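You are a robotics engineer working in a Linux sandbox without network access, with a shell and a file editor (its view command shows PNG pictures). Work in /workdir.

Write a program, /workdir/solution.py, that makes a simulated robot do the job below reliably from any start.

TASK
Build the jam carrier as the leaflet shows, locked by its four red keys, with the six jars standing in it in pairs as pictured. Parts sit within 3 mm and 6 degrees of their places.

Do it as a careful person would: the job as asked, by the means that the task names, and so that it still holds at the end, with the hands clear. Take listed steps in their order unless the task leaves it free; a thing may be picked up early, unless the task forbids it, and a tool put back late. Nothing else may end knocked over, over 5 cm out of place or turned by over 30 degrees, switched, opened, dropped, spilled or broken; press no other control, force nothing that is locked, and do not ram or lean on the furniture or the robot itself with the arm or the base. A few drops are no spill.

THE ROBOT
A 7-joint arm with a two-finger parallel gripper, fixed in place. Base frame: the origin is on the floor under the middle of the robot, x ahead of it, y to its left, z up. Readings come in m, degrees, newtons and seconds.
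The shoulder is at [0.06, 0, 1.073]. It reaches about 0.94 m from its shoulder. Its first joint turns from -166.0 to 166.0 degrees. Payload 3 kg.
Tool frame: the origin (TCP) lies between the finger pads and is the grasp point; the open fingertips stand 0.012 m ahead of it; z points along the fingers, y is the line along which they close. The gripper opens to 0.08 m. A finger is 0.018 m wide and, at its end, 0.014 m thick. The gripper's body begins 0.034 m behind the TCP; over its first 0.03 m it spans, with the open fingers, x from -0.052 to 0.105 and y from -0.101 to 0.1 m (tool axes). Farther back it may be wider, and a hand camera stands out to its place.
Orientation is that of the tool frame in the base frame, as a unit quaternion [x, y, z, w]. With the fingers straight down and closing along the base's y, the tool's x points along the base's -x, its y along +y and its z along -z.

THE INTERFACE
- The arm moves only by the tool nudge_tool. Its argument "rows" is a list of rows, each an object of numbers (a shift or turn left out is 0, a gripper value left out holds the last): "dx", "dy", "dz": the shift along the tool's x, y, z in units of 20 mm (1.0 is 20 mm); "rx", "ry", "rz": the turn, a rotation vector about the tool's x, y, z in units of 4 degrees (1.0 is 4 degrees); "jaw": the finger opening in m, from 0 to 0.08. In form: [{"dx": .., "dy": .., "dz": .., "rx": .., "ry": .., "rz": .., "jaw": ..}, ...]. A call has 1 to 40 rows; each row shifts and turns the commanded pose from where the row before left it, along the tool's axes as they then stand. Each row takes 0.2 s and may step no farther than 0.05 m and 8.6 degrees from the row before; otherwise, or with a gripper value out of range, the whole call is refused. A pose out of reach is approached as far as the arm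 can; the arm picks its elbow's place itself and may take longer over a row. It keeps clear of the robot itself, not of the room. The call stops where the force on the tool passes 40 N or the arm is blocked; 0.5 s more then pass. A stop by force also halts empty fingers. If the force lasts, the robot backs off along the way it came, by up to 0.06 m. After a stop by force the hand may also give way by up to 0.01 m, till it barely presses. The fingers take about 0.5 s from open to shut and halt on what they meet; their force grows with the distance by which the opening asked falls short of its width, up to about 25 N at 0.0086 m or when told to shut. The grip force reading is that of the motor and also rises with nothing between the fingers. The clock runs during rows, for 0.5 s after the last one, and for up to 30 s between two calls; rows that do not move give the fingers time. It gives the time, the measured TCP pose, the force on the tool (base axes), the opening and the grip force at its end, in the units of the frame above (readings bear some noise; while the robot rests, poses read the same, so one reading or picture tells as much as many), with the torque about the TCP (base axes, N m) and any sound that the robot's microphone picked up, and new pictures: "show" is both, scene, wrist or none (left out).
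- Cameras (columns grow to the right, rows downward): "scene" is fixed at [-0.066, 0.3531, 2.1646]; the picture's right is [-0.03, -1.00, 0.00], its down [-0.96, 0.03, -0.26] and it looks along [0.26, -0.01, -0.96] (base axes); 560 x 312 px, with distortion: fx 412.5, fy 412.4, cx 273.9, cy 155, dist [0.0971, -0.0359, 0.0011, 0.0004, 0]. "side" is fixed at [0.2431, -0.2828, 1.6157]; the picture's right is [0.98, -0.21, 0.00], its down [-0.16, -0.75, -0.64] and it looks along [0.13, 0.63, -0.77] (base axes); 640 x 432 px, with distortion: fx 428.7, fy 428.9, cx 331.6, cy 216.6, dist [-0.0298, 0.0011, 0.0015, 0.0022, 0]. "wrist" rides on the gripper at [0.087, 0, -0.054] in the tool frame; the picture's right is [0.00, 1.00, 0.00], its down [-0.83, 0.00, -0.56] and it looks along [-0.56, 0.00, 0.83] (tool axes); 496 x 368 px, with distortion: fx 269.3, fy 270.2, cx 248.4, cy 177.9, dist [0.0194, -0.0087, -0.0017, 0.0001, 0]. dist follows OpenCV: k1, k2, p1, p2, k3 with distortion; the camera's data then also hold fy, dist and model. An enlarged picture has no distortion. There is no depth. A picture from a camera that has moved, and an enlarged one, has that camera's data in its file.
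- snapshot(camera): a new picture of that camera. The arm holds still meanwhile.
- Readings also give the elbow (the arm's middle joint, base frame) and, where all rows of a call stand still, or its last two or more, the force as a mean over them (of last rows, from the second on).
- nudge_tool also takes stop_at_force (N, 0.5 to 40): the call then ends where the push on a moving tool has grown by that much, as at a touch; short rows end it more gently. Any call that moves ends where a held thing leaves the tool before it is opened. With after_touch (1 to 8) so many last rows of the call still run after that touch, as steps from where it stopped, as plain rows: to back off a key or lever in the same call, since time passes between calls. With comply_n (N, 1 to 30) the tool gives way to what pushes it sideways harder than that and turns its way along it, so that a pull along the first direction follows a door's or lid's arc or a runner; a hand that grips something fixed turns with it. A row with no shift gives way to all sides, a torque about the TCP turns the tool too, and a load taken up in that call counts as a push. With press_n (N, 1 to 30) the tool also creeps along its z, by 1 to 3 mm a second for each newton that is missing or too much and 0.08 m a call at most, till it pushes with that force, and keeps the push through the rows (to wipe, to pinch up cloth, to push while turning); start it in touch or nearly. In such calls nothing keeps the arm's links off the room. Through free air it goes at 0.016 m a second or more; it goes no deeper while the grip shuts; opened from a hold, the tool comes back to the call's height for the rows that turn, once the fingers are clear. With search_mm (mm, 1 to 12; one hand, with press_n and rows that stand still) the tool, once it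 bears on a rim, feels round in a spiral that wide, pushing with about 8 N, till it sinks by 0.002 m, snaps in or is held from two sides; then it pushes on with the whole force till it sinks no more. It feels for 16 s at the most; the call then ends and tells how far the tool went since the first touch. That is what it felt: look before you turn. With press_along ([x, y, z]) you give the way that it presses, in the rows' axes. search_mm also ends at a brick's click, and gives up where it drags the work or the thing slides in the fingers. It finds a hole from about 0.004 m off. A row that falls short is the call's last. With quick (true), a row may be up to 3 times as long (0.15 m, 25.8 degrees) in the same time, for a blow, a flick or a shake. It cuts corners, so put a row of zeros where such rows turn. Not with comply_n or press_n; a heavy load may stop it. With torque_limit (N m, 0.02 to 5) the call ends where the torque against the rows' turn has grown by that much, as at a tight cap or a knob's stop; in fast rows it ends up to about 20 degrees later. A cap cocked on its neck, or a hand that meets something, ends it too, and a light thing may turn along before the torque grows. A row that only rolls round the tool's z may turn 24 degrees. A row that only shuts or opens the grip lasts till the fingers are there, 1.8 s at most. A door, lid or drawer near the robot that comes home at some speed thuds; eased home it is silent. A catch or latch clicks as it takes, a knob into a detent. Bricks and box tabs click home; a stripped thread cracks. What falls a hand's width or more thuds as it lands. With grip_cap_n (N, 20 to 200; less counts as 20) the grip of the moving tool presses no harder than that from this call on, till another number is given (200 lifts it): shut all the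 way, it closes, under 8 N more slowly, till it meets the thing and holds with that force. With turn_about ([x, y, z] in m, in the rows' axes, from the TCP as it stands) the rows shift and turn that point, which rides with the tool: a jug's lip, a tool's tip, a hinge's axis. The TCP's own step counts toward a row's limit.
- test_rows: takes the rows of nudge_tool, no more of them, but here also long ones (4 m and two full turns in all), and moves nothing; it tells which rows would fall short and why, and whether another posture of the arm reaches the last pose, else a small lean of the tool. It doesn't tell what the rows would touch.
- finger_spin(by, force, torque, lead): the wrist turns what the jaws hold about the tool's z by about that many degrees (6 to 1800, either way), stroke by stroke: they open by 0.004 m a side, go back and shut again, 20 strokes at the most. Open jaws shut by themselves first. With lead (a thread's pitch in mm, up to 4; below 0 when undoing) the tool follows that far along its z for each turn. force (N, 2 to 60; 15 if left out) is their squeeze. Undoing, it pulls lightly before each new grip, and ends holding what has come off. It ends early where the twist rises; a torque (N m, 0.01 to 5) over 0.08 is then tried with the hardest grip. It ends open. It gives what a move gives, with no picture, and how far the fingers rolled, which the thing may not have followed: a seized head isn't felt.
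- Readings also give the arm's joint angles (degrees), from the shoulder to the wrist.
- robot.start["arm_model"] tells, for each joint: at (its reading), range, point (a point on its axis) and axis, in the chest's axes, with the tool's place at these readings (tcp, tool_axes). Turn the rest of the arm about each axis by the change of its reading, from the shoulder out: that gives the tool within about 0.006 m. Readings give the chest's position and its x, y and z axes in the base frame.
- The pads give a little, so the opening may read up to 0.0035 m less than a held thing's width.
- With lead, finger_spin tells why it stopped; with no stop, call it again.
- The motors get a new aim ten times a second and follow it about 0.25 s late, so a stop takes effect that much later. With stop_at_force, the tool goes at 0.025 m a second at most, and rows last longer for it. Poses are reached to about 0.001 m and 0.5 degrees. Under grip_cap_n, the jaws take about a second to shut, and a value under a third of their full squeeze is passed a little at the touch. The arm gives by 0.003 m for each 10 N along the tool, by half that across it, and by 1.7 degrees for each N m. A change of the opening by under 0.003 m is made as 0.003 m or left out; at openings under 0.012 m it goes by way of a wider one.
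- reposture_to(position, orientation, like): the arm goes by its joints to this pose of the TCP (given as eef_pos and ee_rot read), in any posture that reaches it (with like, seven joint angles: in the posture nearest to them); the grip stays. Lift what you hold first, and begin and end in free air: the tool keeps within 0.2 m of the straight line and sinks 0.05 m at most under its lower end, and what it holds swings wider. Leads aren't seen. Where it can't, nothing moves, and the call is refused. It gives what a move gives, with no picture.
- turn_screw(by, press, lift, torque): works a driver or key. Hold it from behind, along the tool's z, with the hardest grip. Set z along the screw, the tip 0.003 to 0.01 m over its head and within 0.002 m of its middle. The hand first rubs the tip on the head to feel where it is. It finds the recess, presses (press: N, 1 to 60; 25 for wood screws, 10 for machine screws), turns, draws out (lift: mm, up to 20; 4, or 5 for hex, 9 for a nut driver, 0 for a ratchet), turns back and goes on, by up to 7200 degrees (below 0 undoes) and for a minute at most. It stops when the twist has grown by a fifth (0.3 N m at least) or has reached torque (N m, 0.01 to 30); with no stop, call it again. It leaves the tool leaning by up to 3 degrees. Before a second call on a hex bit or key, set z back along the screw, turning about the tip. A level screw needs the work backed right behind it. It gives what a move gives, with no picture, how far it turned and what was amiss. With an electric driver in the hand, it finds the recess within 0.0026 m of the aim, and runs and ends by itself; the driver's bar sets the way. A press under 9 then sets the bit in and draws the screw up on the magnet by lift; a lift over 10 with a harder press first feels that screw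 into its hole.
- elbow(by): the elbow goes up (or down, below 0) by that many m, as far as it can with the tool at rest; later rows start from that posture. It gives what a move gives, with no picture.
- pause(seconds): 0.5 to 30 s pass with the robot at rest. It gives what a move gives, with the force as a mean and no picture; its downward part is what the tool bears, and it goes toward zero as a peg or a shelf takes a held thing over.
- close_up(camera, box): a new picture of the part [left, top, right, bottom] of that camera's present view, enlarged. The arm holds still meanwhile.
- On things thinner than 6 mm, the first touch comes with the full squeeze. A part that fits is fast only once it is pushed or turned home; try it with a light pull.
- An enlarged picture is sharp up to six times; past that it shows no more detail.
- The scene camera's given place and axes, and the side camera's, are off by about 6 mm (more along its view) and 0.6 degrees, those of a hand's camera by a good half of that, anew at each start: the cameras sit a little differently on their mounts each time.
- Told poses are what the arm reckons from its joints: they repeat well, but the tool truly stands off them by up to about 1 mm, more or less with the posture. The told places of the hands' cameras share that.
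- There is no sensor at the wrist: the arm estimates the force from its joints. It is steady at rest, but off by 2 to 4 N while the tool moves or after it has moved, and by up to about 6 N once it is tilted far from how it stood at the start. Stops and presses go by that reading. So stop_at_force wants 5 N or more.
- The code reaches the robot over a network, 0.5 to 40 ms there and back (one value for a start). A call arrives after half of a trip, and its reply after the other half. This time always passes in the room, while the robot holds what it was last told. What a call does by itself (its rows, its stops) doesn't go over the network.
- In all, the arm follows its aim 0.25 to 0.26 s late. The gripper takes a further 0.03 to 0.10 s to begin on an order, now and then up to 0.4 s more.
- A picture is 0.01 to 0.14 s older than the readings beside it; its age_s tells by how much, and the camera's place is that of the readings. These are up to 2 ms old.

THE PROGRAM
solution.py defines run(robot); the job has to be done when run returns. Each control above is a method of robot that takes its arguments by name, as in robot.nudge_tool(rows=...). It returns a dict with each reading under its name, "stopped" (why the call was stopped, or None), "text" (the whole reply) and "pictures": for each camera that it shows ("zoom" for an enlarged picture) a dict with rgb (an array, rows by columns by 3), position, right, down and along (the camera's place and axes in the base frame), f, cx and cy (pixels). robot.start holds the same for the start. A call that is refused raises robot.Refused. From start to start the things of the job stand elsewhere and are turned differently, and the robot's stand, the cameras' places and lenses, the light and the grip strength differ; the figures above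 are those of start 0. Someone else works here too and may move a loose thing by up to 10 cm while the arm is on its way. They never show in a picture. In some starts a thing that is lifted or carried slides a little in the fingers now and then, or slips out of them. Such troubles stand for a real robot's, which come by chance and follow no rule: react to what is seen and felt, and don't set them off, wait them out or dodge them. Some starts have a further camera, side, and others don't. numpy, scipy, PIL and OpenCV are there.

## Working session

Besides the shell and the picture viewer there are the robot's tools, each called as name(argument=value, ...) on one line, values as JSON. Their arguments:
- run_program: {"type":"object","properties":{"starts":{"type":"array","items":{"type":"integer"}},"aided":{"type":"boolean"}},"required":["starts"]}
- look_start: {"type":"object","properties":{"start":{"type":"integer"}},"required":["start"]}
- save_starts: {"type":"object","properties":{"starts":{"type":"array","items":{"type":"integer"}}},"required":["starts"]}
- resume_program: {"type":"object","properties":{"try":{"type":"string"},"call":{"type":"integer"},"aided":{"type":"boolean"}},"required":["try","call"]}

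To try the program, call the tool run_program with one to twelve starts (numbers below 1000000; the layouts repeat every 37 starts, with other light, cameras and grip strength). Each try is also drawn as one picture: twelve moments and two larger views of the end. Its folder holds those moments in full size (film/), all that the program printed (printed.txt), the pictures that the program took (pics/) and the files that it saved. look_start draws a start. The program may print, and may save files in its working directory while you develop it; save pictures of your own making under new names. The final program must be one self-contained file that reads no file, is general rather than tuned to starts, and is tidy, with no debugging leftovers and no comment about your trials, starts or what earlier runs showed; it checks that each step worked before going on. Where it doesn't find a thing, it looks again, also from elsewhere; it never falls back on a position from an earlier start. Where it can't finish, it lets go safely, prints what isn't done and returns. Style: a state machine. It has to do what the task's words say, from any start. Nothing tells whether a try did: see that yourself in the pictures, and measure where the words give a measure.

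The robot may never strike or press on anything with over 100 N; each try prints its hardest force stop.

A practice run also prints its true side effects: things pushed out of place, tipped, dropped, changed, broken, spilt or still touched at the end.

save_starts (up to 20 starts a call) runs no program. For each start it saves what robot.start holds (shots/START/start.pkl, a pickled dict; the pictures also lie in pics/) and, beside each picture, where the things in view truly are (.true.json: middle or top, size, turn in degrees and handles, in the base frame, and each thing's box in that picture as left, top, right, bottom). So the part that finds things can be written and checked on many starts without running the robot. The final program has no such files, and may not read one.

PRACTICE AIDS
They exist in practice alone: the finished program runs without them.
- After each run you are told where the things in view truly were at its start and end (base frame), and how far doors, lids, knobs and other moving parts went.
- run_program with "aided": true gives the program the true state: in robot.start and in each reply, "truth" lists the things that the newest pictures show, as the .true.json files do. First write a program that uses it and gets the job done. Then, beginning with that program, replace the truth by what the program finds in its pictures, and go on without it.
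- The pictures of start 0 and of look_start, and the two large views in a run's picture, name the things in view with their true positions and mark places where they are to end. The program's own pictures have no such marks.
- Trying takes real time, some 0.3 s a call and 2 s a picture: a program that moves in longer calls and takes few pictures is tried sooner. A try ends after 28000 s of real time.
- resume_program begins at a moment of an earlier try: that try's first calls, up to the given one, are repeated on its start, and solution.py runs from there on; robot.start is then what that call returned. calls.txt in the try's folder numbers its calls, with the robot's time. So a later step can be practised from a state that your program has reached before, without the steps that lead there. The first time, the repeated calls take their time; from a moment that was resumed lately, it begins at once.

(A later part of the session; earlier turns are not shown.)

```bash
cd /workdir && cat src/f_job.py
```

```text
# ---------------------------------------------------------------- the job

PATIENCE, MOST_TRIES = 8, 20
LIFT = 35.0
SLIDES = ('drag', *BAR_SHOVES)
AROUND = np.vstack([np.eye(3), -np.eye(3)])
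SIDEWAYS = ((-40, -65, -15, -95, -125), (40, 65, 15, 95, 125))


class Job:
    """The state machine. Each state is a method that returns the next state, or None at the end."""

    def __init__(self, robot):
        self.robot, self.arm = robot, Arm(robot)
        self.world = World(self.arm.kinematics.shoulder[2] - 333)
        self.planner = Planner(self.world, self.arm.kinematics)
        self.steps = leaflet_steps()
        self.may_drag = True
        self.move = self.held = self.last_look = None
        self.troubles, self.lost, self.tries = [], [], 0

    def run(self, state):
        while state:
            try:
                state = state()
            except Trouble as trouble:
                self.troubles.append(trouble)
                state = self.recover if len(self.troubles) < PATIENCE + 3 else self.give_up

    # ------------------------------------------------------------ moving

    @property
    def carried(self):
        return None if self.held is None else self.move.thing

    def go(self, *poses, **how):
        if not self.arm.move(*poses, **how):
            raise Trouble(f'the hand did not get through: {self.arm.stopped}')

    def travel(self, goal, onward):
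        """Goes to a pose by a clear way, ready to go on to another."""
        arm = self.arm
        load = self.carried and (self.carried.shape, self.held)
        route = self.planner.route(arm.aim, arm.joints, goal, onward, max(arm.gap, arm.jaw), self.world.obstacles(self.carried), load)
        if route is None:
            raise Trouble('there is no clear way for the arm')
        if not arm.follow(route, goal):
            raise Trouble(f'the arm was stopped on its way: {arm.stopped}')

    def holding(self, T):
        """The tool's pose that brings the held part to a pose in the carrier."""
        return self.world.floor.pose @ T @ inv(self.held)

    def destination(self):
        return self.world.floor.pose @ self.move.entry if self.move.step else self.move.entry

    def in_carrier(self):
        """The held part's pose in the carrier."""
        return inv(self.world.floor.pose) @ self.arm.tool @ self.held

    def put(self, T, up=0.0, **how):
        self.go(self.holding(shifted(T, up * Z)), **how)

    def push(self, T, speed=15):
        """Moves the held part toward a pose in the carrier until it is there or meets something."""
        self.arm.move(self.holding(T), speed=speed, feel=8, free=False)
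        self.check_grip()

    def wiggle(self, start, end, swings, strokes):
        """Feeds the held part slowly from one pose to another while swinging it, so that it finds a narrow opening.

        After trouble it swings wider.
        """
        wider = 1 + min(len(self.troubles), 2) / 2
        swings = itertools.cycle([wider * sense * swing for swing in swings for sense in (1, -1)])
        self.put(start, speed=25, free=False)
        poses = [shifted(between(start, end, (k + 1) / (strokes + 1)), next(swings)) for k in range(strokes)] + [end]
        self.go(*map(self.holding, poses), speed=6.5, free=False)

    def check_grip(self):
        if self.arm.gap < self.move.width / 2:
            raise Trouble(f'the {self.move.thing.kind.name} is not in the fingers')

    # ------------------------------------------------------------ looking

    def outward(self, azimuth, reach):
        return np.r_[self.arm.kinematics.shoulder[:2], self.world.table] + reach * level(azimuth)

    def look_at(self, target, distance, turns, elevations=(56, 68), points=None, thing=None):
        """A picture of a place, from the direction that shows the thing best; turn 0 looks away from the robot."""
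        ahead = heading(target - self.arm.kinematics.shoulder)
        tool = self.planner.view(target, distance, [ahead + turn for turn in turns], elevations, thing)
        if tool is None:
            return []
        self.travel(tool, tool)
        if not self.carried and self.arm.gap < 75:
            self.arm.open(80)
        picture = self.arm.picture(points)
        if self.carried:
            self.carried.pose = self.arm.tool @ self.held
            picture.in_front.append((self.carried.shape, self.carried.pose))
        return [picture]

    def look_round(self, target, distance, **how):
        return [picture for turns in SIDEWAYS for picture in self.look_at(target, distance, turns, **how)]

    def look_over_table(self, distance=530, turn=0):
        """Pictures of the whole table, and the middle of what they show."""
        scene = self.robot.start['pictures']['scene']
        eye, along = np.array(scene['position']) * 1000, np.array(scene['along'])
        ahead = heading(eye + along * (self.world.table - eye[2]) / along[2] - self.arm.kinematics.shoulder)
        return self.outward(ahead, 600), [picture for side, reach in ((44, 580), (22, 720), (0, 560), (-22, 720), (-44, 580))
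                                          for picture in self.look_at(self.outward(ahead + side, reach), distance, (turn,), (70,))]

    def sight(self, thing, pictures, loose, turn=UPRIGHT):
        """Fits a thing that stands still, taking it to be within `loose` of where it is thought to be, or turned from there."""
        guess = thing.pose @ turn
        guess[2, 3] += thing.corners[:, 2].min() - apply(guess, thing.shape.corners)[:, 2].min()
        yaw = 0.01 if thing.sight is LID else min(np.degrees(loose / thing.shape.radius), 2 * loose)
        return Fit(thing.sight, guess, pictures, (loose, loose, 0.8, 0.3, 0.3, yaw), thing.level_frame,
                   self.world.bodies(thing), thing.kind.colour)

    def see_carrier(self, pictures, slack, but=(), least=0.3):
        """Finds where the carrier stands now, leaving out some kinds of parts; the slack is along it and across it."""
        world = self.world
        parts = [t for t in world.built() if t.kind not in [*JARS, HANDLE_BAR, RED_KEY, *but]]
        guess = shift(*world.floor.pose[:2, 3], world.table) @ spin(Z, heading(world.floor.pose[:3, 0]))
        fit = Fit(Group([(t.shape, t.seat) for t in parts]), guess, pictures, (*slack, 0.7, 0.1, 0.1, slack[1] / 2),
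                  guess, world.bodies(*parts))
        if fit.support < least:
            raise Trouble('the carrier is not where it was', world.floor)
        world.place_carrier(fit.pose)

    def see_bar(self, pictures):
        """Finds how the bar hangs in the carrier, level or tipped in one end; tells whether it is there."""
        bar = self.world.bar
        hole = self.world.floor.pose @ shift(np.copysign(95, apply(bar.seat, BAR.middle)[0]), 0, 136)
        fits = [Fit(BAR, bar.pose, pictures, (along, 1, 1, 0.5, tilt, 0.5), frame, self.world.bodies(bar), HANDLE_BAR.colour)
                for along, tilt, frame in ((3, 0.5, None), (25, 0.5, None), (12, 5, hole))]
        fit = max(fits, key=lambda f: f.support - 0.02 * fits.index(f))
        if fit.support > 0.45:
            self.world.note(bar, fit.pose)
        return fit.support > 0.45

    def see_held(self, picture):
        """Finds how the part sits in the fingers, where it can shift and pivot; tells whether it is seen there."""
        thing, tool = self.move.thing, self.arm.tool
        fits = []
        for shifts, pivot in ((1, 1), (5, 6), (12, 20)):
            if not fits or fits[-1].support < 0.65:
                fits.append(Fit(thing.sight, tool @ self.held, [picture], (shifts, 0.2, shifts, 0.2, pivot, 0.2), tool,
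                                self.world.bodies(thing), None if thing.kind in JARS else thing.kind.colour))
        fit = max(fits, key=lambda f: f.support - 0.1 * fits.index(f))
        if fit.support > 0.42:
            self.held, thing.pose = inv(tool) @ fit.pose, fit.pose
        return fit.support > 0.42

    def observe(self, *places, slack=(1.5, 1.5)):
        """Measures the held part and the carrier in one picture that shows the part and these points of the carrier."""
        self.check_grip()
        part = apply(self.in_carrier(), self.move.thing.shape.corners)
        picture = self.arm.picture(apply(self.world.floor.pose, np.vstack([part, *places])))
        if not self.see_held(picture):
            raise Trouble(f'the {self.move.thing.kind.name} is not to be seen in the fingers')
        self.see_carrier([picture], slack)
        return picture

    def miss(self, T, points=None):
        """How far the held part, or these points of it, are off a pose in the carrier."""
        points = self.move.thing.shape.corners if points is None else points
        return np.linalg.norm(apply(self.in_carrier(), points) - apply(T, points), axis=1).max()

    def expect(self, T, within, points=None):
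        if self.miss(T, points) > within:
            raise Trouble(f'the {self.move.thing.kind.name} does not go in')

    def see_neighbours(self, thing, pictures):
        """Finds anew how the things round a lost one stand, for it may have struck them."""
        for other in self.world.things:
            if other.seat is None and other not in (thing, self.carried) and np.linalg.norm(other.middle - thing.middle) < 260:
                fit = self.sight(other, pictures, 5)
                if fit.support > 0.55 and fit.seen > 30:
                    other.pose = fit.pose

    def watch(self, pictures):
        """Checks that the loose things in view are where they were."""
        for thing in self.planner.movable():
            seen = np.concatenate([[]] + [picture.coloured(thing.sight, thing.pose, thing.kind.colour, self.world.bodies(thing))
                                          for picture in pictures])
            if len(seen) > 25 and seen.mean() < 0.25 and thing.sight is not JAR:
                raise Trouble(f'the {thing.kind.name} is not where it was', thing)

    def study(self, thing):
        """Finds from close by how a thing stands or lies."""
        world, middle, size = self.world, thing.middle, thing.shape.radius
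        block = world.of(KEY_BLOCK)[0].pose
        for x in BLOCK_HOLES if thing.kind is RED_KEY and middle[2] < world.table + 28 else ():
            if np.linalg.norm((apply(block, (x, 0, 0)) - middle)[:2]) < 14:
                thing.pose = block @ shift(x, 0, 4)
                return
        pictures = self.look_round(middle, 230 + size, elevations=(48, 58, 70), points=middle + (size + 10) * AROUND, thing=thing)
        hints = [thing.pose @ turn for turn in (UPRIGHT, thing.kind.double) if turn is not None]
        T = recognise(thing.kind, pictures, world.known(thing), np.r_[middle[:2], world.table], 25, True, hints) if pictures else None
        if T is not None:
            thing.pose = T

    # ------------------------------------------------------------ states: finding and fetching

    def survey(self):
        """Looks over the table, calibrates the hand camera and finds everything."""
        world, arm = self.world, self.arm
        world.things.clear()
        again = len(self.troubles)
        middle, pictures = self.look_over_table(530 - 25 * (again % 3), 25 * ((again + 1) % 3 - 1))
        arm.grey = table_grey(pictures)
        for picture in pictures:
            picture.grey, picture.camera = arm.grey, picture.tool @ CAMERA
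        floor = recognise(CARRIER_FLOOR, pictures, [], middle, 650)
        if floor is None:
            raise Trouble('the floor is not to be seen')
        for turn, elevation in ((-70, 66), (0, 60), (70, 66)):
            pictures += self.look_at(floor[:3, 3], 400, (turn, 0.7 * turn), (elevation, 76))
        arm.mount, floor = calibrate(pictures, floor)
        world.table = middle[2] = floor[2, 3]
        for picture in pictures:
            picture.camera = picture.tool @ arm.mount
        world.add(CARRIER_FLOOR, floor)
        for kind in KINDS:
            while len(world.of(kind)) < kind.count:
                behind = self.outward(heading(middle - arm.kinematics.shoulder), 870)
                T = recognise(kind, pictures, world.known(), *((behind, 300) if kind is STANDING_LEAFLET else (middle, 650)))
                if T is None:
                    raise Trouble(f'the {kind.name} is not to be seen')
                world.add(kind, T)
        for key in world.of(RED_KEY):
            self.study(key)
        world.outline = ConvexHull(np.vstack([t.corners[:, :2] for t in world.things])).equations
        self.troubles.clear()
        return self.choose

    def due(self):
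        """The next step. The bar's steps go by where it is, so that it is taken up again if it shifts."""
        listed = self.steps[0] if self.steps else None
        if listed and listed.method != 'pin_bar':
            return listed
        if self.world.bar.seat is None:
            return THREAD_BAR
        if self.world.ends_passed() < 2:
            return PUSH_BAR
        off = abs(apply(self.world.bar.seat, BAR.middle)[0])
        return CENTRE_BAR if off > (3 if listed else 1) + 0.2 * self.tries else listed

    def choose(self):
        self.tries += 1
        if self.tries > MOST_TRIES:
            self.troubles.append(Trouble('moving things about leads nowhere'))
        if len(self.troubles) >= PATIENCE or self.tries > MOST_TRIES:
            return self.give_up
        step = self.due()
        if step is None:
            return self.inspect
        self.move = self.planner.next_move(step, self.may_drag)
        if self.move is None:
            self.lost += [t for t in self.world.of(step.kind) if t.seat is None]
            raise Trouble(f'no way is found to bring the {step.kind.name} to its place')
        thing = self.move.thing
        self.world.note(thing, thing.pose @ thing.kind.turns[self.move.hold.pick.number])
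        return self.locate

    def locate(self):
        """Comes down over the thing, looking twice on the way. A plate, which is then seen edge on, is first seen from the side."""
        arm, hold, thing = self.arm, self.move.hold, self.move.thing
        before, pictures = hold.pose @ shift(0, 0, -hold.pick.back), []
        if thing.kind in PLATES and abs(thing.pose[2, 2]) > 0.9:
            across = heading(thing.pose[:3, 1]) - heading(thing.middle - arm.kinematics.shoulder)
            turns = sorted((wrap(across + side + turn) for side in (0, 180) for turn in (0, 25, -25)), key=abs)
            pictures = self.look_at(thing.middle, 270, turns, (60, 72), thing.corners, thing)
        arm.jaw, doubt = hold.width + hold.room, 0.015 if pictures else 0.1
        self.travel(shifted(thing.pose @ before, HOVER * Z), thing.pose @ hold.pose)
        self.watch([arm.picture()])
        for height, loose in ((35, 5), (25, 1.5)):
            pictures.append(arm.picture(np.vstack([thing.corners + d for d in 2 * loose * AROUND])))
            fit = self.sight(thing, pictures, loose)
            other = fit if thing.kind.double is None else self.sight(thing, pictures, loose, thing.kind.double)
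< truncated lines 287-458 >
...   self.wiggle(shifted(flush, 21 * Z), shifted(flush, 16.5 * Z - 1.5 * outward), [1.2 * Y], 6)
        self.push(shifted(seat, 4 * Z - 4.5 * outward))
        self.expect(shifted(seat, 4 * Z - 4.5 * outward), 3)
        return self.release

    def lower_in(self, narrows):
        """Lowers the held part to its entry, wiggling it through each narrow: the height, and the ways to swing."""
        move = self.move
        seat = apply(move.seat, move.thing.shape.corners)
        self.observe(seat)
        self.put(move.seat, narrows[0][0] + 12, speed=70)
        self.observe(seat)
        for height, swings in narrows:
            self.wiggle(shifted(move.seat, (height + 1) * Z), shifted(move.seat, (height - 4.5) * Z), swings, 4 + 2 * len(swings))
        self.push(move.entry)
        self.observe(seat, slack=(0.4, 0.4))
        self.expect(move.entry, 4)
        return self.release

    def hang_side(self):
        self.observe(apply(self.move.seat, SIDE.corners))
        self.put(self.move.seat, 55, speed=100)
        return self.lower_in([(23, [1.2 * X, 1.1 * Y])])

    def set_divider(self):
        return self.lower_in([(6, [1.1 * Y, 1.1 * X])])

    def cross_divider(self):
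        return self.lower_in([(46, [1.3 * Y]), (18, [1.1 * X])])

    def stand_jar(self):
        """Lowers a jar into its cell. The short dividers can swivel, so it feels its way past them and sets them square."""
        seat = self.move.seat
        cell = apply(seat, box(-45, 45, -45, 45, 0, 46).corners)
        self.observe(cell)
        self.put(seat, 56, speed=80)
        self.observe(cell)
        for aside in (0, 3, -3):
            self.put(shifted(seat, aside * X), 45, speed=25, free=False)
            self.push(shifted(seat, aside * X + 4 * Z), speed=25)
            if self.miss(shifted(seat, aside * X + 4 * Z)) < 5:
                break
        self.expect(shifted(seat, aside * X + 4 * Z), 5)
        strokes = [shifted(seat, x * X + 4 * Z) for x in (2, -2, 0) if abs(seat[0, 3] + x) < 62]
        self.go(*map(self.holding, strokes), speed=10, free=False)
        self.push(seat)
        self.expect(seat, 4)
        return self.release

    def thread_bar(self):
        """Feeds the bar through the first end until it lies balanced there."""
        move = self.move
        hole = apply(move.seat, box(-8, 8, -25, 25, -15, 31).corners)
        for up in (25, 0):
            self.put(move.entry, up, speed=80)
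            self.observe(hole)
        self.wiggle(move.seat @ shift(-134), move.seat @ shift(-125), [1.5 * Z], 10)
        self.push(move.seat @ shift(-110))
        self.observe(hole, slack=(4, 1.5))
        self.expect(move.seat @ shift(-110), 5)
        self.push(move.seat @ shift(2), speed=25)
        self.expect(move.seat @ shift(2), 4)
        return self.release

    def push_bar(self):
        """Feeds the bar on through the second end, feeling ever wider for the hole, or else takes it back to where it balances."""
        seat = self.move.seat
        self.put(seat @ shift(min((inv(seat) @ self.in_carrier())[0, 3] + 5, -46)), speed=15, free=False)
        for swings in ([2 * Z], [4 * Z], [4 * Z + 1.5 * Y, 4 * Z - 1.5 * Y]):
            self.put(seat @ shift(-46), speed=25, free=False)
            self.observe(apply(seat, box(85, 105, -25, 25, -15, 31).corners), slack=(3, 1.5))
            self.wiggle(seat @ shift(-39), seat @ shift(-28), swings, 12)
            self.push(seat @ shift(3.5))
            if self.miss(seat @ shift(3.5)) < 4:
                return self.rock_bar(self.holding(seat), seat[:3, 0])
        self.put(seat @ shift(-93), speed=25, free=False)
        raise Trouble('the bar does not go through', self.move.thing)

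    def centre_bar(self):
        off = apply(self.move.thing.seat, BAR.middle)[0]
        return self.rock_bar(shifted(self.arm.aim, -off * self.world.floor.pose[:3, 0]), np.sign(off) * X)

    def rock_bar(self, tool, side):
        """Brings the bar to rest from one side with a few strokes to and fro, which leave both ends upright."""
        for swing in (-2, 1.3, 0):
            self.go(shifted(tool, swing * self.world.floor.pose[:3, :3] @ side), speed=10, free=False)
        return self.release

    def pin_bar(self):
        """Sets a key into the bar's hole and draws the bar to the middle with it."""
        world, seat, bar = self.world, self.move.seat, self.world.bar
        hole = apply(seat, box(-22, 22, -25, 25, 4, 35).corners)
        for up in (48, 28):
            self.put(shifted(seat, 5 * unit(seat[:3, 3] * (1, 1, 0))), up, speed=2 * up)
            picture = self.observe(hole, slack=(0.3, 1))
            fit = Fit(BAR, bar.pose, [picture], (1.2, 0.5, 1.5, 0.3, 0.1, 0.2), None, world.bodies(bar), HANDLE_BAR.colour)
            bar.pose, bar.seat = fit.pose, inv(world.floor.pose) @ fit.pose
        goal = pose(seat[:3, :3], min(apply(bar.seat, [(-108.5, 0, -4), (108.5, 0, -4)]),
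                                      key=lambda point: np.linalg.norm(point - seat[:3, 3])))
        self.wiggle(shifted(goal, 21 * Z), shifted(goal, 14.5 * Z), [1.2 * Y, 1.3 * X], 12)
        self.push(shifted(goal, 11 * Z))
        self.expect(shifted(goal, 11 * Z), 3)
        self.push(shifted(seat, 3 * Z))
        self.expect(shifted(seat, 3 * Z), 2.5)
        return self.release

    # ------------------------------------------------------------ states: checking and mending

    def let_go(self, room=5):
        arm, thing = self.arm, self.move.thing
        self.world.note(thing, arm.tool @ self.held)
        self.held = None
        arm.open(self.move.width + min(room, self.move.hold.room))

    def release(self):
        self.let_go(5 if self.move.step else 10)
        return self.withdraw

    def withdraw(self):
        arm = self.arm
        if self.move.hold.drop.back:
            self.go(arm.aim @ shift(0, 0, -self.move.hold.drop.back), speed=20)
        self.go(shifted(arm.aim, 25 * Z), speed=40)
        self.last_look = arm.picture(np.vstack([self.move.thing.corners + 20 * d for d in AROUND]))
        arm.move(shifted(arm.aim, (HOVER - 25) * Z - arm.aim[:3, 2] * (8, 8, 0)))
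        return self.verify

    def verify(self):
        """Looks whether the thing has stayed where it was put."""
        world, move, thing = self.world, self.move, self.move.thing
        if move.step is None and thing is not world.floor:
            thing.pose = move.entry
            if thing.stance:
                self.study(thing)
            fit = self.sight(thing, [self.last_look], 1 if thing.stance else 3)
            if fit.support < 0.35:
                raise Trouble(f'the {thing.kind.name} has not stayed where it was put', thing)
            thing.pose = fit.pose
            return self.choose
        self.may_drag = False
        if move.step:
            world.note(thing, world.floor.pose @ move.seat)
        pictures = self.look_round(thing.middle, 300, thing=thing)
        self.see_carrier(pictures + [self.last_look], (6, 3), but=[CARRIER_END])
        if move.step and thing is not world.bar:
            fit = self.measure(thing, move.seat, pictures + [self.last_look] * (thing.kind is not CARRIER_END or not pictures))
            thing.pose = fit.pose
            if not self.seated(thing, move.seat, fit, move.step.within):
                raise Trouble(f'the {thing.kind.name} is not in its place', thing if fit.support < 0.35 else None)
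            self.count_in(move)
        if world.bar.seat is not None and not self.see_bar(pictures):
            raise Trouble('the bar is not in its place', world.bar)
        self.troubles.clear()
        self.watch(pictures)
        return self.choose

    def count_in(self, move):
        """Notes that a step is done."""
        move.thing.seat = move.seat
        self.world.place_carrier(self.world.floor.pose)
        self.steps.remove(move.step)
        self.troubles, self.tries = [], 0

    def measure(self, thing, seat, pictures):
        """Fits a part at or above its seat."""
        fits = []
        for up, loose in ((0, 1.5), (0, 5), (15, 7)):
            if not fits or fits[-1].support < 0.55:
                turn = min(np.degrees(loose / thing.shape.radius), 1.5 * loose)
                fits.append(Fit(thing.kind.sight, self.world.floor.pose @ shifted(seat, up * Z), pictures,
                                (loose, loose, loose, turn, turn, 0.01 if thing.kind in JARS else turn), None,
                                self.world.bodies(thing), thing.kind.colour))
        return max(fits, key=lambda f: f.support - 0.1 * fits.index(f))

    def seated(self, thing, seat, fit, within, least=0.35):
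        middle = shift(*thing.shape.middle)
        off = six_of(inv(self.world.floor.pose @ seat @ middle) @ fit.pose @ middle)
        return fit.support > least and np.hypot(*off[:2]) < within and -5 < off[2] < 3 and np.linalg.norm(off[3:]) < 2 * within

    def inspect(self):
        """Looks at the finished carrier from both sides and tells what is amiss."""
        world = self.world
        middle = apply(world.floor.pose, (0, 0, 80))
        ahead = heading(middle - self.arm.kinematics.shoulder)
        pictures = []
        for side in (-125, -55, 55, 125):
            turn = heading(world.floor.pose[:3, 0]) + side - ahead
            pictures += self.look_at(middle, 340, (turn, turn - 15, turn + 15), (50, 62, 74, 86))
        self.see_carrier(pictures, (4, 3), but=[CARRIER_END])
        if self.see_bar(pictures) and self.due():
            return self.choose
        for thing in world.built():
            fit = self.measure(thing, thing.seat, pictures)
            if fit.seen > 30 and not self.seated(thing, thing.seat, fit, 5, 0.25):
                print(f'The {thing.kind.name} does not look as if it is in its place.')
        return None

    def back_off(self):
        """Draws the hand out of where it is, with the part if it still has it."""
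        arm, move = self.arm, self.move
        if self.carried and arm.gap < move.width / 2:
            self.lost.append(self.carried)
            self.let_go()
        elif self.carried and move.method in SLIDES:
            self.let_go()
        elif self.carried and move.step:
            back = (move.entry[:3, 3] - move.seat[:3, 3]) * (1, 1, 0)
            way = (move.entry[:3, 3] - self.in_carrier()[:3, 3]) @ unit(back)
            if 0 < way < np.linalg.norm(back) + 10 and arm.tool[2, 3] < self.holding(move.entry)[2, 3] + 10:
                arm.move(shifted(arm.tool, way * self.world.floor.pose[:3, :3] @ unit(back)), speed=25, free=False)
        elif not self.carried and move and arm.jaw == 0:
            arm.open(max(arm.gap + 6, move.width + move.hold.room))
        if move and not self.carried and move.hold.pick.back and apart(arm.tool, move.thing.pose @ move.hold.pose)[0] < 30:
            arm.move(arm.tool @ shift(0, 0, -move.hold.pick.back), speed=25, free=False)
        rise = np.clip(self.world.table + 230 - arm.tool[2, 3], 30, HOVER)
        arm.move(shifted(arm.tool, 25 * Z), speed=30, free=False)
        arm.move(shifted(arm.tool, (rise - 25) * Z - arm.tool[:3, 2] * (8, 8, 0)), speed=100)

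    def recover(self):
        if self.troubles[-1].lost:
            self.lost.append(self.troubles[-1].lost)
        if self.move and self.move.method == 'pin_bar' and self.carried and self.arm.gap > 8:
            self.lost.append(self.world.bar)
        self.back_off()
        return self.resume

    def resume(self):
        """Takes up the job again where it can; a part that keeps giving trouble is put down to be taken anew."""
        if self.world.outline is None:
            return self.survey
        outdated = self.carried and self.move.step and self.move.step is not self.due()
        if outdated or self.carried and (len(self.troubles) % 3 == 0 or len(self.troubles) >= PATIENCE):
            return self.put_away
        if self.lost:
            return self.search
        self.see_carrier(self.look_round(self.world.floor.middle, 340), (8, 5))
        return self.carry if self.carried else self.choose

    def put_away(self):
        move = self.planner.park(self.carried, [Hold(0, inv(self.held), self.move.width, self.move.hold.room)])
        if move is None:
            raise Trouble(f'there is no place to put the {self.carried.kind.name} down')
        self.move = move
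        return self.bring

    def search(self):
        """Looks for a thing that has been moved or has fallen: first near where it was, then all over the table."""
        world, move, thing = self.world, self.move, self.lost[0]
        place = np.r_[thing.middle[:2], world.table]
        distance = 400 - 45 * (len(self.troubles) % 3)
        pictures = self.look_round(place, distance, elevations=(58, 72)) + self.look_at(place, distance, (0, 30, -30), (80,))
        self.lost = [t for t in self.lost if t is not thing]
        if thing is world.bar and thing.seat is not None and self.see_bar(pictures):
            return self.resume
        if move and move.step in self.steps and move.thing is thing:
            fit = self.measure(thing, move.seat, pictures)
            if fit.support > 0.55 and fit.seen > 20 and self.seated(thing, move.seat, fit, move.step.within):
                self.count_in(move)
                return self.resume
        if thing is world.floor and len(world.built()) > 1:
            self.see_carrier(pictures, (50, 50), least=0.38)
            return self.resume
        self.see_neighbours(thing, pictures)
        kind, known, fallen = thing.kind, world.known(thing), thing is not world.floor
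        T = recognise(kind, pictures, known, place, 200, fallen, [thing.stood] * fallen) if pictures else None
        if T is None:
            middle, more = self.look_over_table()
            T = recognise(kind, pictures + more, known, middle, 650, fallen)
        if T is None:
            raise Trouble(f'the {kind.name} is not to be found', thing)
        if thing is world.floor:
            thing.pose, self.may_drag = min((T @ turn for turn in BOTH_WAYS), key=lambda found: apart(found, thing.pose)[1]), True
        else:
            thing.pose, thing.seat = T, None
            self.study(thing)
            world.note(thing, thing.pose)
        self.watch(pictures)
        return self.resume

    def give_up(self):
        """Sets down what is in the hand, lifts the hand and tells what is left to do."""
        arm = self.arm
        if self.carried:
            arm.move(shifted(arm.tool, (self.world.table - arm.tool[2, 3]) * Z), speed=25, feel=8, free=False)
            self.let_go(10)
        self.back_off()
        left = [step.kind.name for step in self.steps]
        if len(left) > 2 or self.due() in (THREAD_BAR, PUSH_BAR, CENTRE_BAR):
            left.append(HANDLE_BAR.name)
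        print(f'Stopped because {self.troubles[-1]}. Not done:', ', '.join(left) or 'the last look')
        return None


def run(robot):
    job = Job(robot)
    job.run(job.survey)
```

```bash
cd /workdir && sed -n 284,460p src/f_job.py
```

```text
            pictures.append(arm.picture(np.vstack([thing.corners + d for d in 2 * loose * AROUND])))
            fit = self.sight(thing, pictures, loose)
            other = fit if thing.kind.double is None else self.sight(thing, pictures, loose, thing.kind.double)
            if other.support > max(fit.support + doubt, 0.55):
                thing.pose = other.pose
                raise Trouble(f'the {thing.kind.name} is turned another way than it seemed')
            if fit.latest < 0.35:
                raise Trouble(f'the {thing.kind.name} is not where it was', thing)
            thing.pose = fit.pose
            self.go(shifted(thing.pose @ before, height * Z), speed=4 * height)
        return self.rake if self.move.method == 'rake' else self.grip

    def rake(self):
        """Presses the shut fingers on a thing and draws it over the table; it is then looked for anew."""
        arm, move, thing = self.arm, self.move, self.move.thing
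        goal = thing.pose @ move.hold.pose
        self.go(goal @ shift(0, 0, -move.hold.pick.back), goal, speed=40)
        arm.move(shifted(goal, -12 * Z), speed=12, feel=6, free=False)
        arm.wipe((apply(move.entry, thing.shape.middle) - thing.middle) * (1, 1, 0), 8)
        self.go(shifted(arm.aim, 25 * Z), speed=40)
        self.go(shifted(arm.aim, (HOVER - 25) * Z))
        thing.pose = move.entry
        self.lost.append(thing)
        return self.search

    def grip(self):
        arm, move, thing = self.arm, self.move, self.move.thing
        goal = thing.pose @ move.hold.pose
        if move.hold.pick.back:
            self.go(goal @ shift(0, 0, -move.hold.pick.back), speed=50)
        if thing.corners[:, 2].max() < self.world.table + 12:
            arm.move(shifted(goal, -4 * Z), speed=15, feel=6, free=False)
            self.go(shifted(arm.tool, 0.5 * Z), free=False)
        else:
            arm.move(goal, speed=25, feel=10)
        if apart(arm.tool, goal)[0] > 3.5:
            raise Trouble(f'the fingers met something on their way to the {thing.kind.name}', thing)
        arm.open(0)
        if abs(arm.gap - move.width + 0.7) > 1.5 + 0.06 * move.width:
            raise Trouble(f'the fingers have not got the {thing.kind.name}', thing)
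        off = six_of(inv(arm.tool) @ goal) * (1, 0, 1, 0, 1, 0)
        self.held, thing.stood = motion(off) @ inv(move.hold.pose), thing.pose
        if move.method == 'slide_on':
            seat, entry = min(move.step.goals, key=lambda goal: apart(goal[0], self.in_carrier())[1])
            if np.less(apart(seat, self.in_carrier()), (38, 15)).all():
                move.seat, move.entry = seat, entry
                return self.slide_home
        return getattr(self, move.method) if move.method in SLIDES else self.lift

    def lift(self):
        """Lifts the part, unless it is caught in something."""
        arm, thing, start = self.arm, self.move.thing, self.arm.aim
        lifted = arm.move(shifted(start, LIFT * Z), speed=25, feel=12 + 3 * len(self.troubles))
        self.check_grip()
        if not lifted:
            arm.move(start, speed=25, free=False)
            self.let_go()
            raise Trouble(f'the {thing.kind.name} is caught', thing)
        return self.carry

    def carry(self):
        """Looks at the part in the fingers; one that has slid too far there is put down to be taken anew."""
        move = self.move
        seen = self.see_held(self.arm.picture(apply(self.arm.tool @ self.held, move.thing.shape.corners)))
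        room = self.world.obstacles(move.thing).clearance(self.destination() @ inv(self.held), move.width)
        return self.bring if room > -1.5 and (seen or move.step is None) else self.put_away

    def bring(self):
        move = self.move
        tool = (leant(move.slot, -1) if move.slot else UPRIGHT) @ self.destination() @ inv(self.held)
        hovers = [self.destination() @ T @ inv(self.held) for T in move.step.hovers] if move.step else [shifted(tool, 45 * Z)]
        self.travel(hovers[self.arm.kinematics.solve(hovers)[1].argmax()], tool)
        return getattr(self, move.method)

    # ------------------------------------------------------------ states: placing

    def drag(self):
        """Slides the floor over the table to the site."""
        world = self.world
        to_hand = inv(world.floor.pose) @ self.arm.aim
        self.go(*[T @ to_hand for T in self.planner.drag_path(self.move.entry)[1:]], speed=50)
        self.may_drag = False
        return self.release

    def set_down(self):
        arm, thing = self.arm, self.move.thing
        seen = self.see_held(arm.picture(apply(arm.tool @ self.held, thing.shape.corners)))
        tool = self.move.entry @ inv(self.held)
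        self.go(shifted(tool, (12 if seen else 40) * Z), speed=80)
        arm.move(shifted(tool, -0.5 * Z), speed=12, feel=8, free=False)
        self.check_grip()
        return self.roll_over if thing.kind is HANDLE_BAR and abs(self.move.entry[2, 2]) < 0.5 else self.release

    def roll_over(self):
        """Tips the bar from its side onto its face, with one fingertip that follows its upper edge."""
        arm, move = self.arm, self.move
        self.let_go(24)
        start, obstacles = shifted(arm.tool, (self.world.table + 26.5 - arm.tool[2, 3]) * Z), self.world.obstacles(move.thing)
        across = unit(np.cross(Z, move.entry[:3, 0]))
        way = max(across, -across, key=lambda side: obstacles.clearance(shifted(start, 35 * side), arm.gap))
        touch = shifted(start, ((arm.gap - move.width) / 2 + 1) * way)
        self.go(start, speed=25)
        self.go(*[shifted(touch, far * way + up * Z) for far, up in ((0, 0), (4.5, 3.6), (10, 6), (16, 6.8), (20, 6.8))], speed=12)
        edge = shift(*move.thing.middle[:2], self.world.table) @ shift(*8 * way)
        move.entry = move.thing.pose = edge @ spin(np.cross(Z, way), 90) @ inv(edge) @ move.entry
        return self.withdraw

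    def slot_in(self):
        """Stands a plate in a slot of a rack and leans it most of the way to where it will rest."""
        move, slot, floor = self.move, self.move.slot, self.world.floor
        rack, depth = slot.rack, slot.rack.shape.high[2] - 8
        in_rack, pictures = inv(rack.pose) @ leant(slot, -1) @ move.entry, []
        for up in (45, depth + 10):
            self.put(inv(floor.pose) @ rack.pose @ in_rack, up, speed=2 * up)
            pictures.append(self.arm.picture())
            self.see_held(pictures[-1])
            pictures[-1].in_front.append((move.thing.shape, move.thing.pose))
            fit = self.sight(rack, pictures, 1.5)
            if fit.support > 0.4:
                rack.pose = fit.pose
        move.entry = leant(slot) @ rack.pose @ in_rack
        place, across = inv(floor.pose) @ rack.pose @ in_rack, rack.pose[:3, 1] @ floor.pose[:3, :3]
        self.wiggle(shifted(place, (depth + 2) * Z), shifted(place, (depth - 4.5) * Z), [1.2 * across, 2.4 * across], 12)
        self.push(place)
        self.see_held(self.arm.picture())
        self.expect(place, 6, move.thing.shape.corners[apply(in_rack, move.thing.shape.corners)[:, 2] < 12])
        self.go(leant(slot, 0.7) @ shifted(self.arm.tool, 0.5 * Z), speed=15, free=False)
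        return self.release

    def slide_on(self):
        """Stands an end on the table before the tenon and takes it anew as it stands."""
        arm, move = self.arm, self.move
        self.observe(apply(move.seat, END.corners), apply(move.entry, END.corners))
        self.put(move.entry, 14, speed=60)
        self.push(shifted(move.entry, -Z), speed=12)
        arm.open(move.width + 5)
        self.go(arm.tool)
        arm.open(0)
        return self.slide_home

    def slide_home(self):
        """Slides an end over the table onto the tenon."""
        arm, move, floor = self.arm, self.move, self.world.floor
        outward = unit(move.entry[:3, 3] - move.seat[:3, 3])
        near = apply(move.seat, END.corners[END.corners[:, 2] < 30]), apply(move.entry, END.corners)
        standing = self.in_carrier()
        self.held = inv(arm.tool) @ floor.pose @ shift(*standing[:2, 3]) @ spin(Z, heading(standing[:3, 0]))
        height = arm.tool[2, 3] - 0.3

        def slide(out, **how):
            now = self.in_carrier()
            goal = shift(*(move.seat[:3, 3] + out * outward)) @ spin(Z, heading(move.seat[:3, 0]) - heading(now[:3, 0]))
            tool = floor.pose @ goal @ shift(*-now[:2, 3]) @ inv(floor.pose) @ arm.tool
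            arm.move(shifted(tool, (height - tool[2, 3]) * Z), free=False, speed=20, **how)

        self.observe(*near)
        slide(40)
        for out, within in ((24, 6), (-4, 3.5)):
            slide(out, feel=8)
            self.observe(*near, slack=(5, 1.5))
            self.expect(shifted(move.seat, max(out, 0) * outward), within, [(-24, 0, 18), (24, 0, 18)])
        return self.release

    def drop_key(self):
        """Slides a key down the end's face into the tenon; pushing it against that face also closes the joint."""
        seat = self.move.seat
        outward = unit(seat[:3, 3] * (1, 1, 0))
        hole = apply(seat, box(-20, 20, -28, 28, 10, 20).corners)
        tipped = pose(None, seat[:3, 3]) @ spin(np.cross(Z, outward), 2) @ pose(seat[:3, :3])
        for up in (45, 27):
            self.put(shifted(tipped, 4 * outward), up, speed=2 * up)
            self.observe(hole, slack=(0.3, 1.5))
        flush = shifted(tipped, -3 * outward)
        self.put(flush, 22.5, speed=12, free=False)
        self.wiggle(shifted(flush, 21 * Z), shifted(flush, 16.5 * Z - 1.5 * outward), [1.2 * Y], 6)
        self.push(shifted(seat, 4 * Z - 4.5 * outward))
        self.expect(shifted(seat, 4 * Z - 4.5 * outward), 3)
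```

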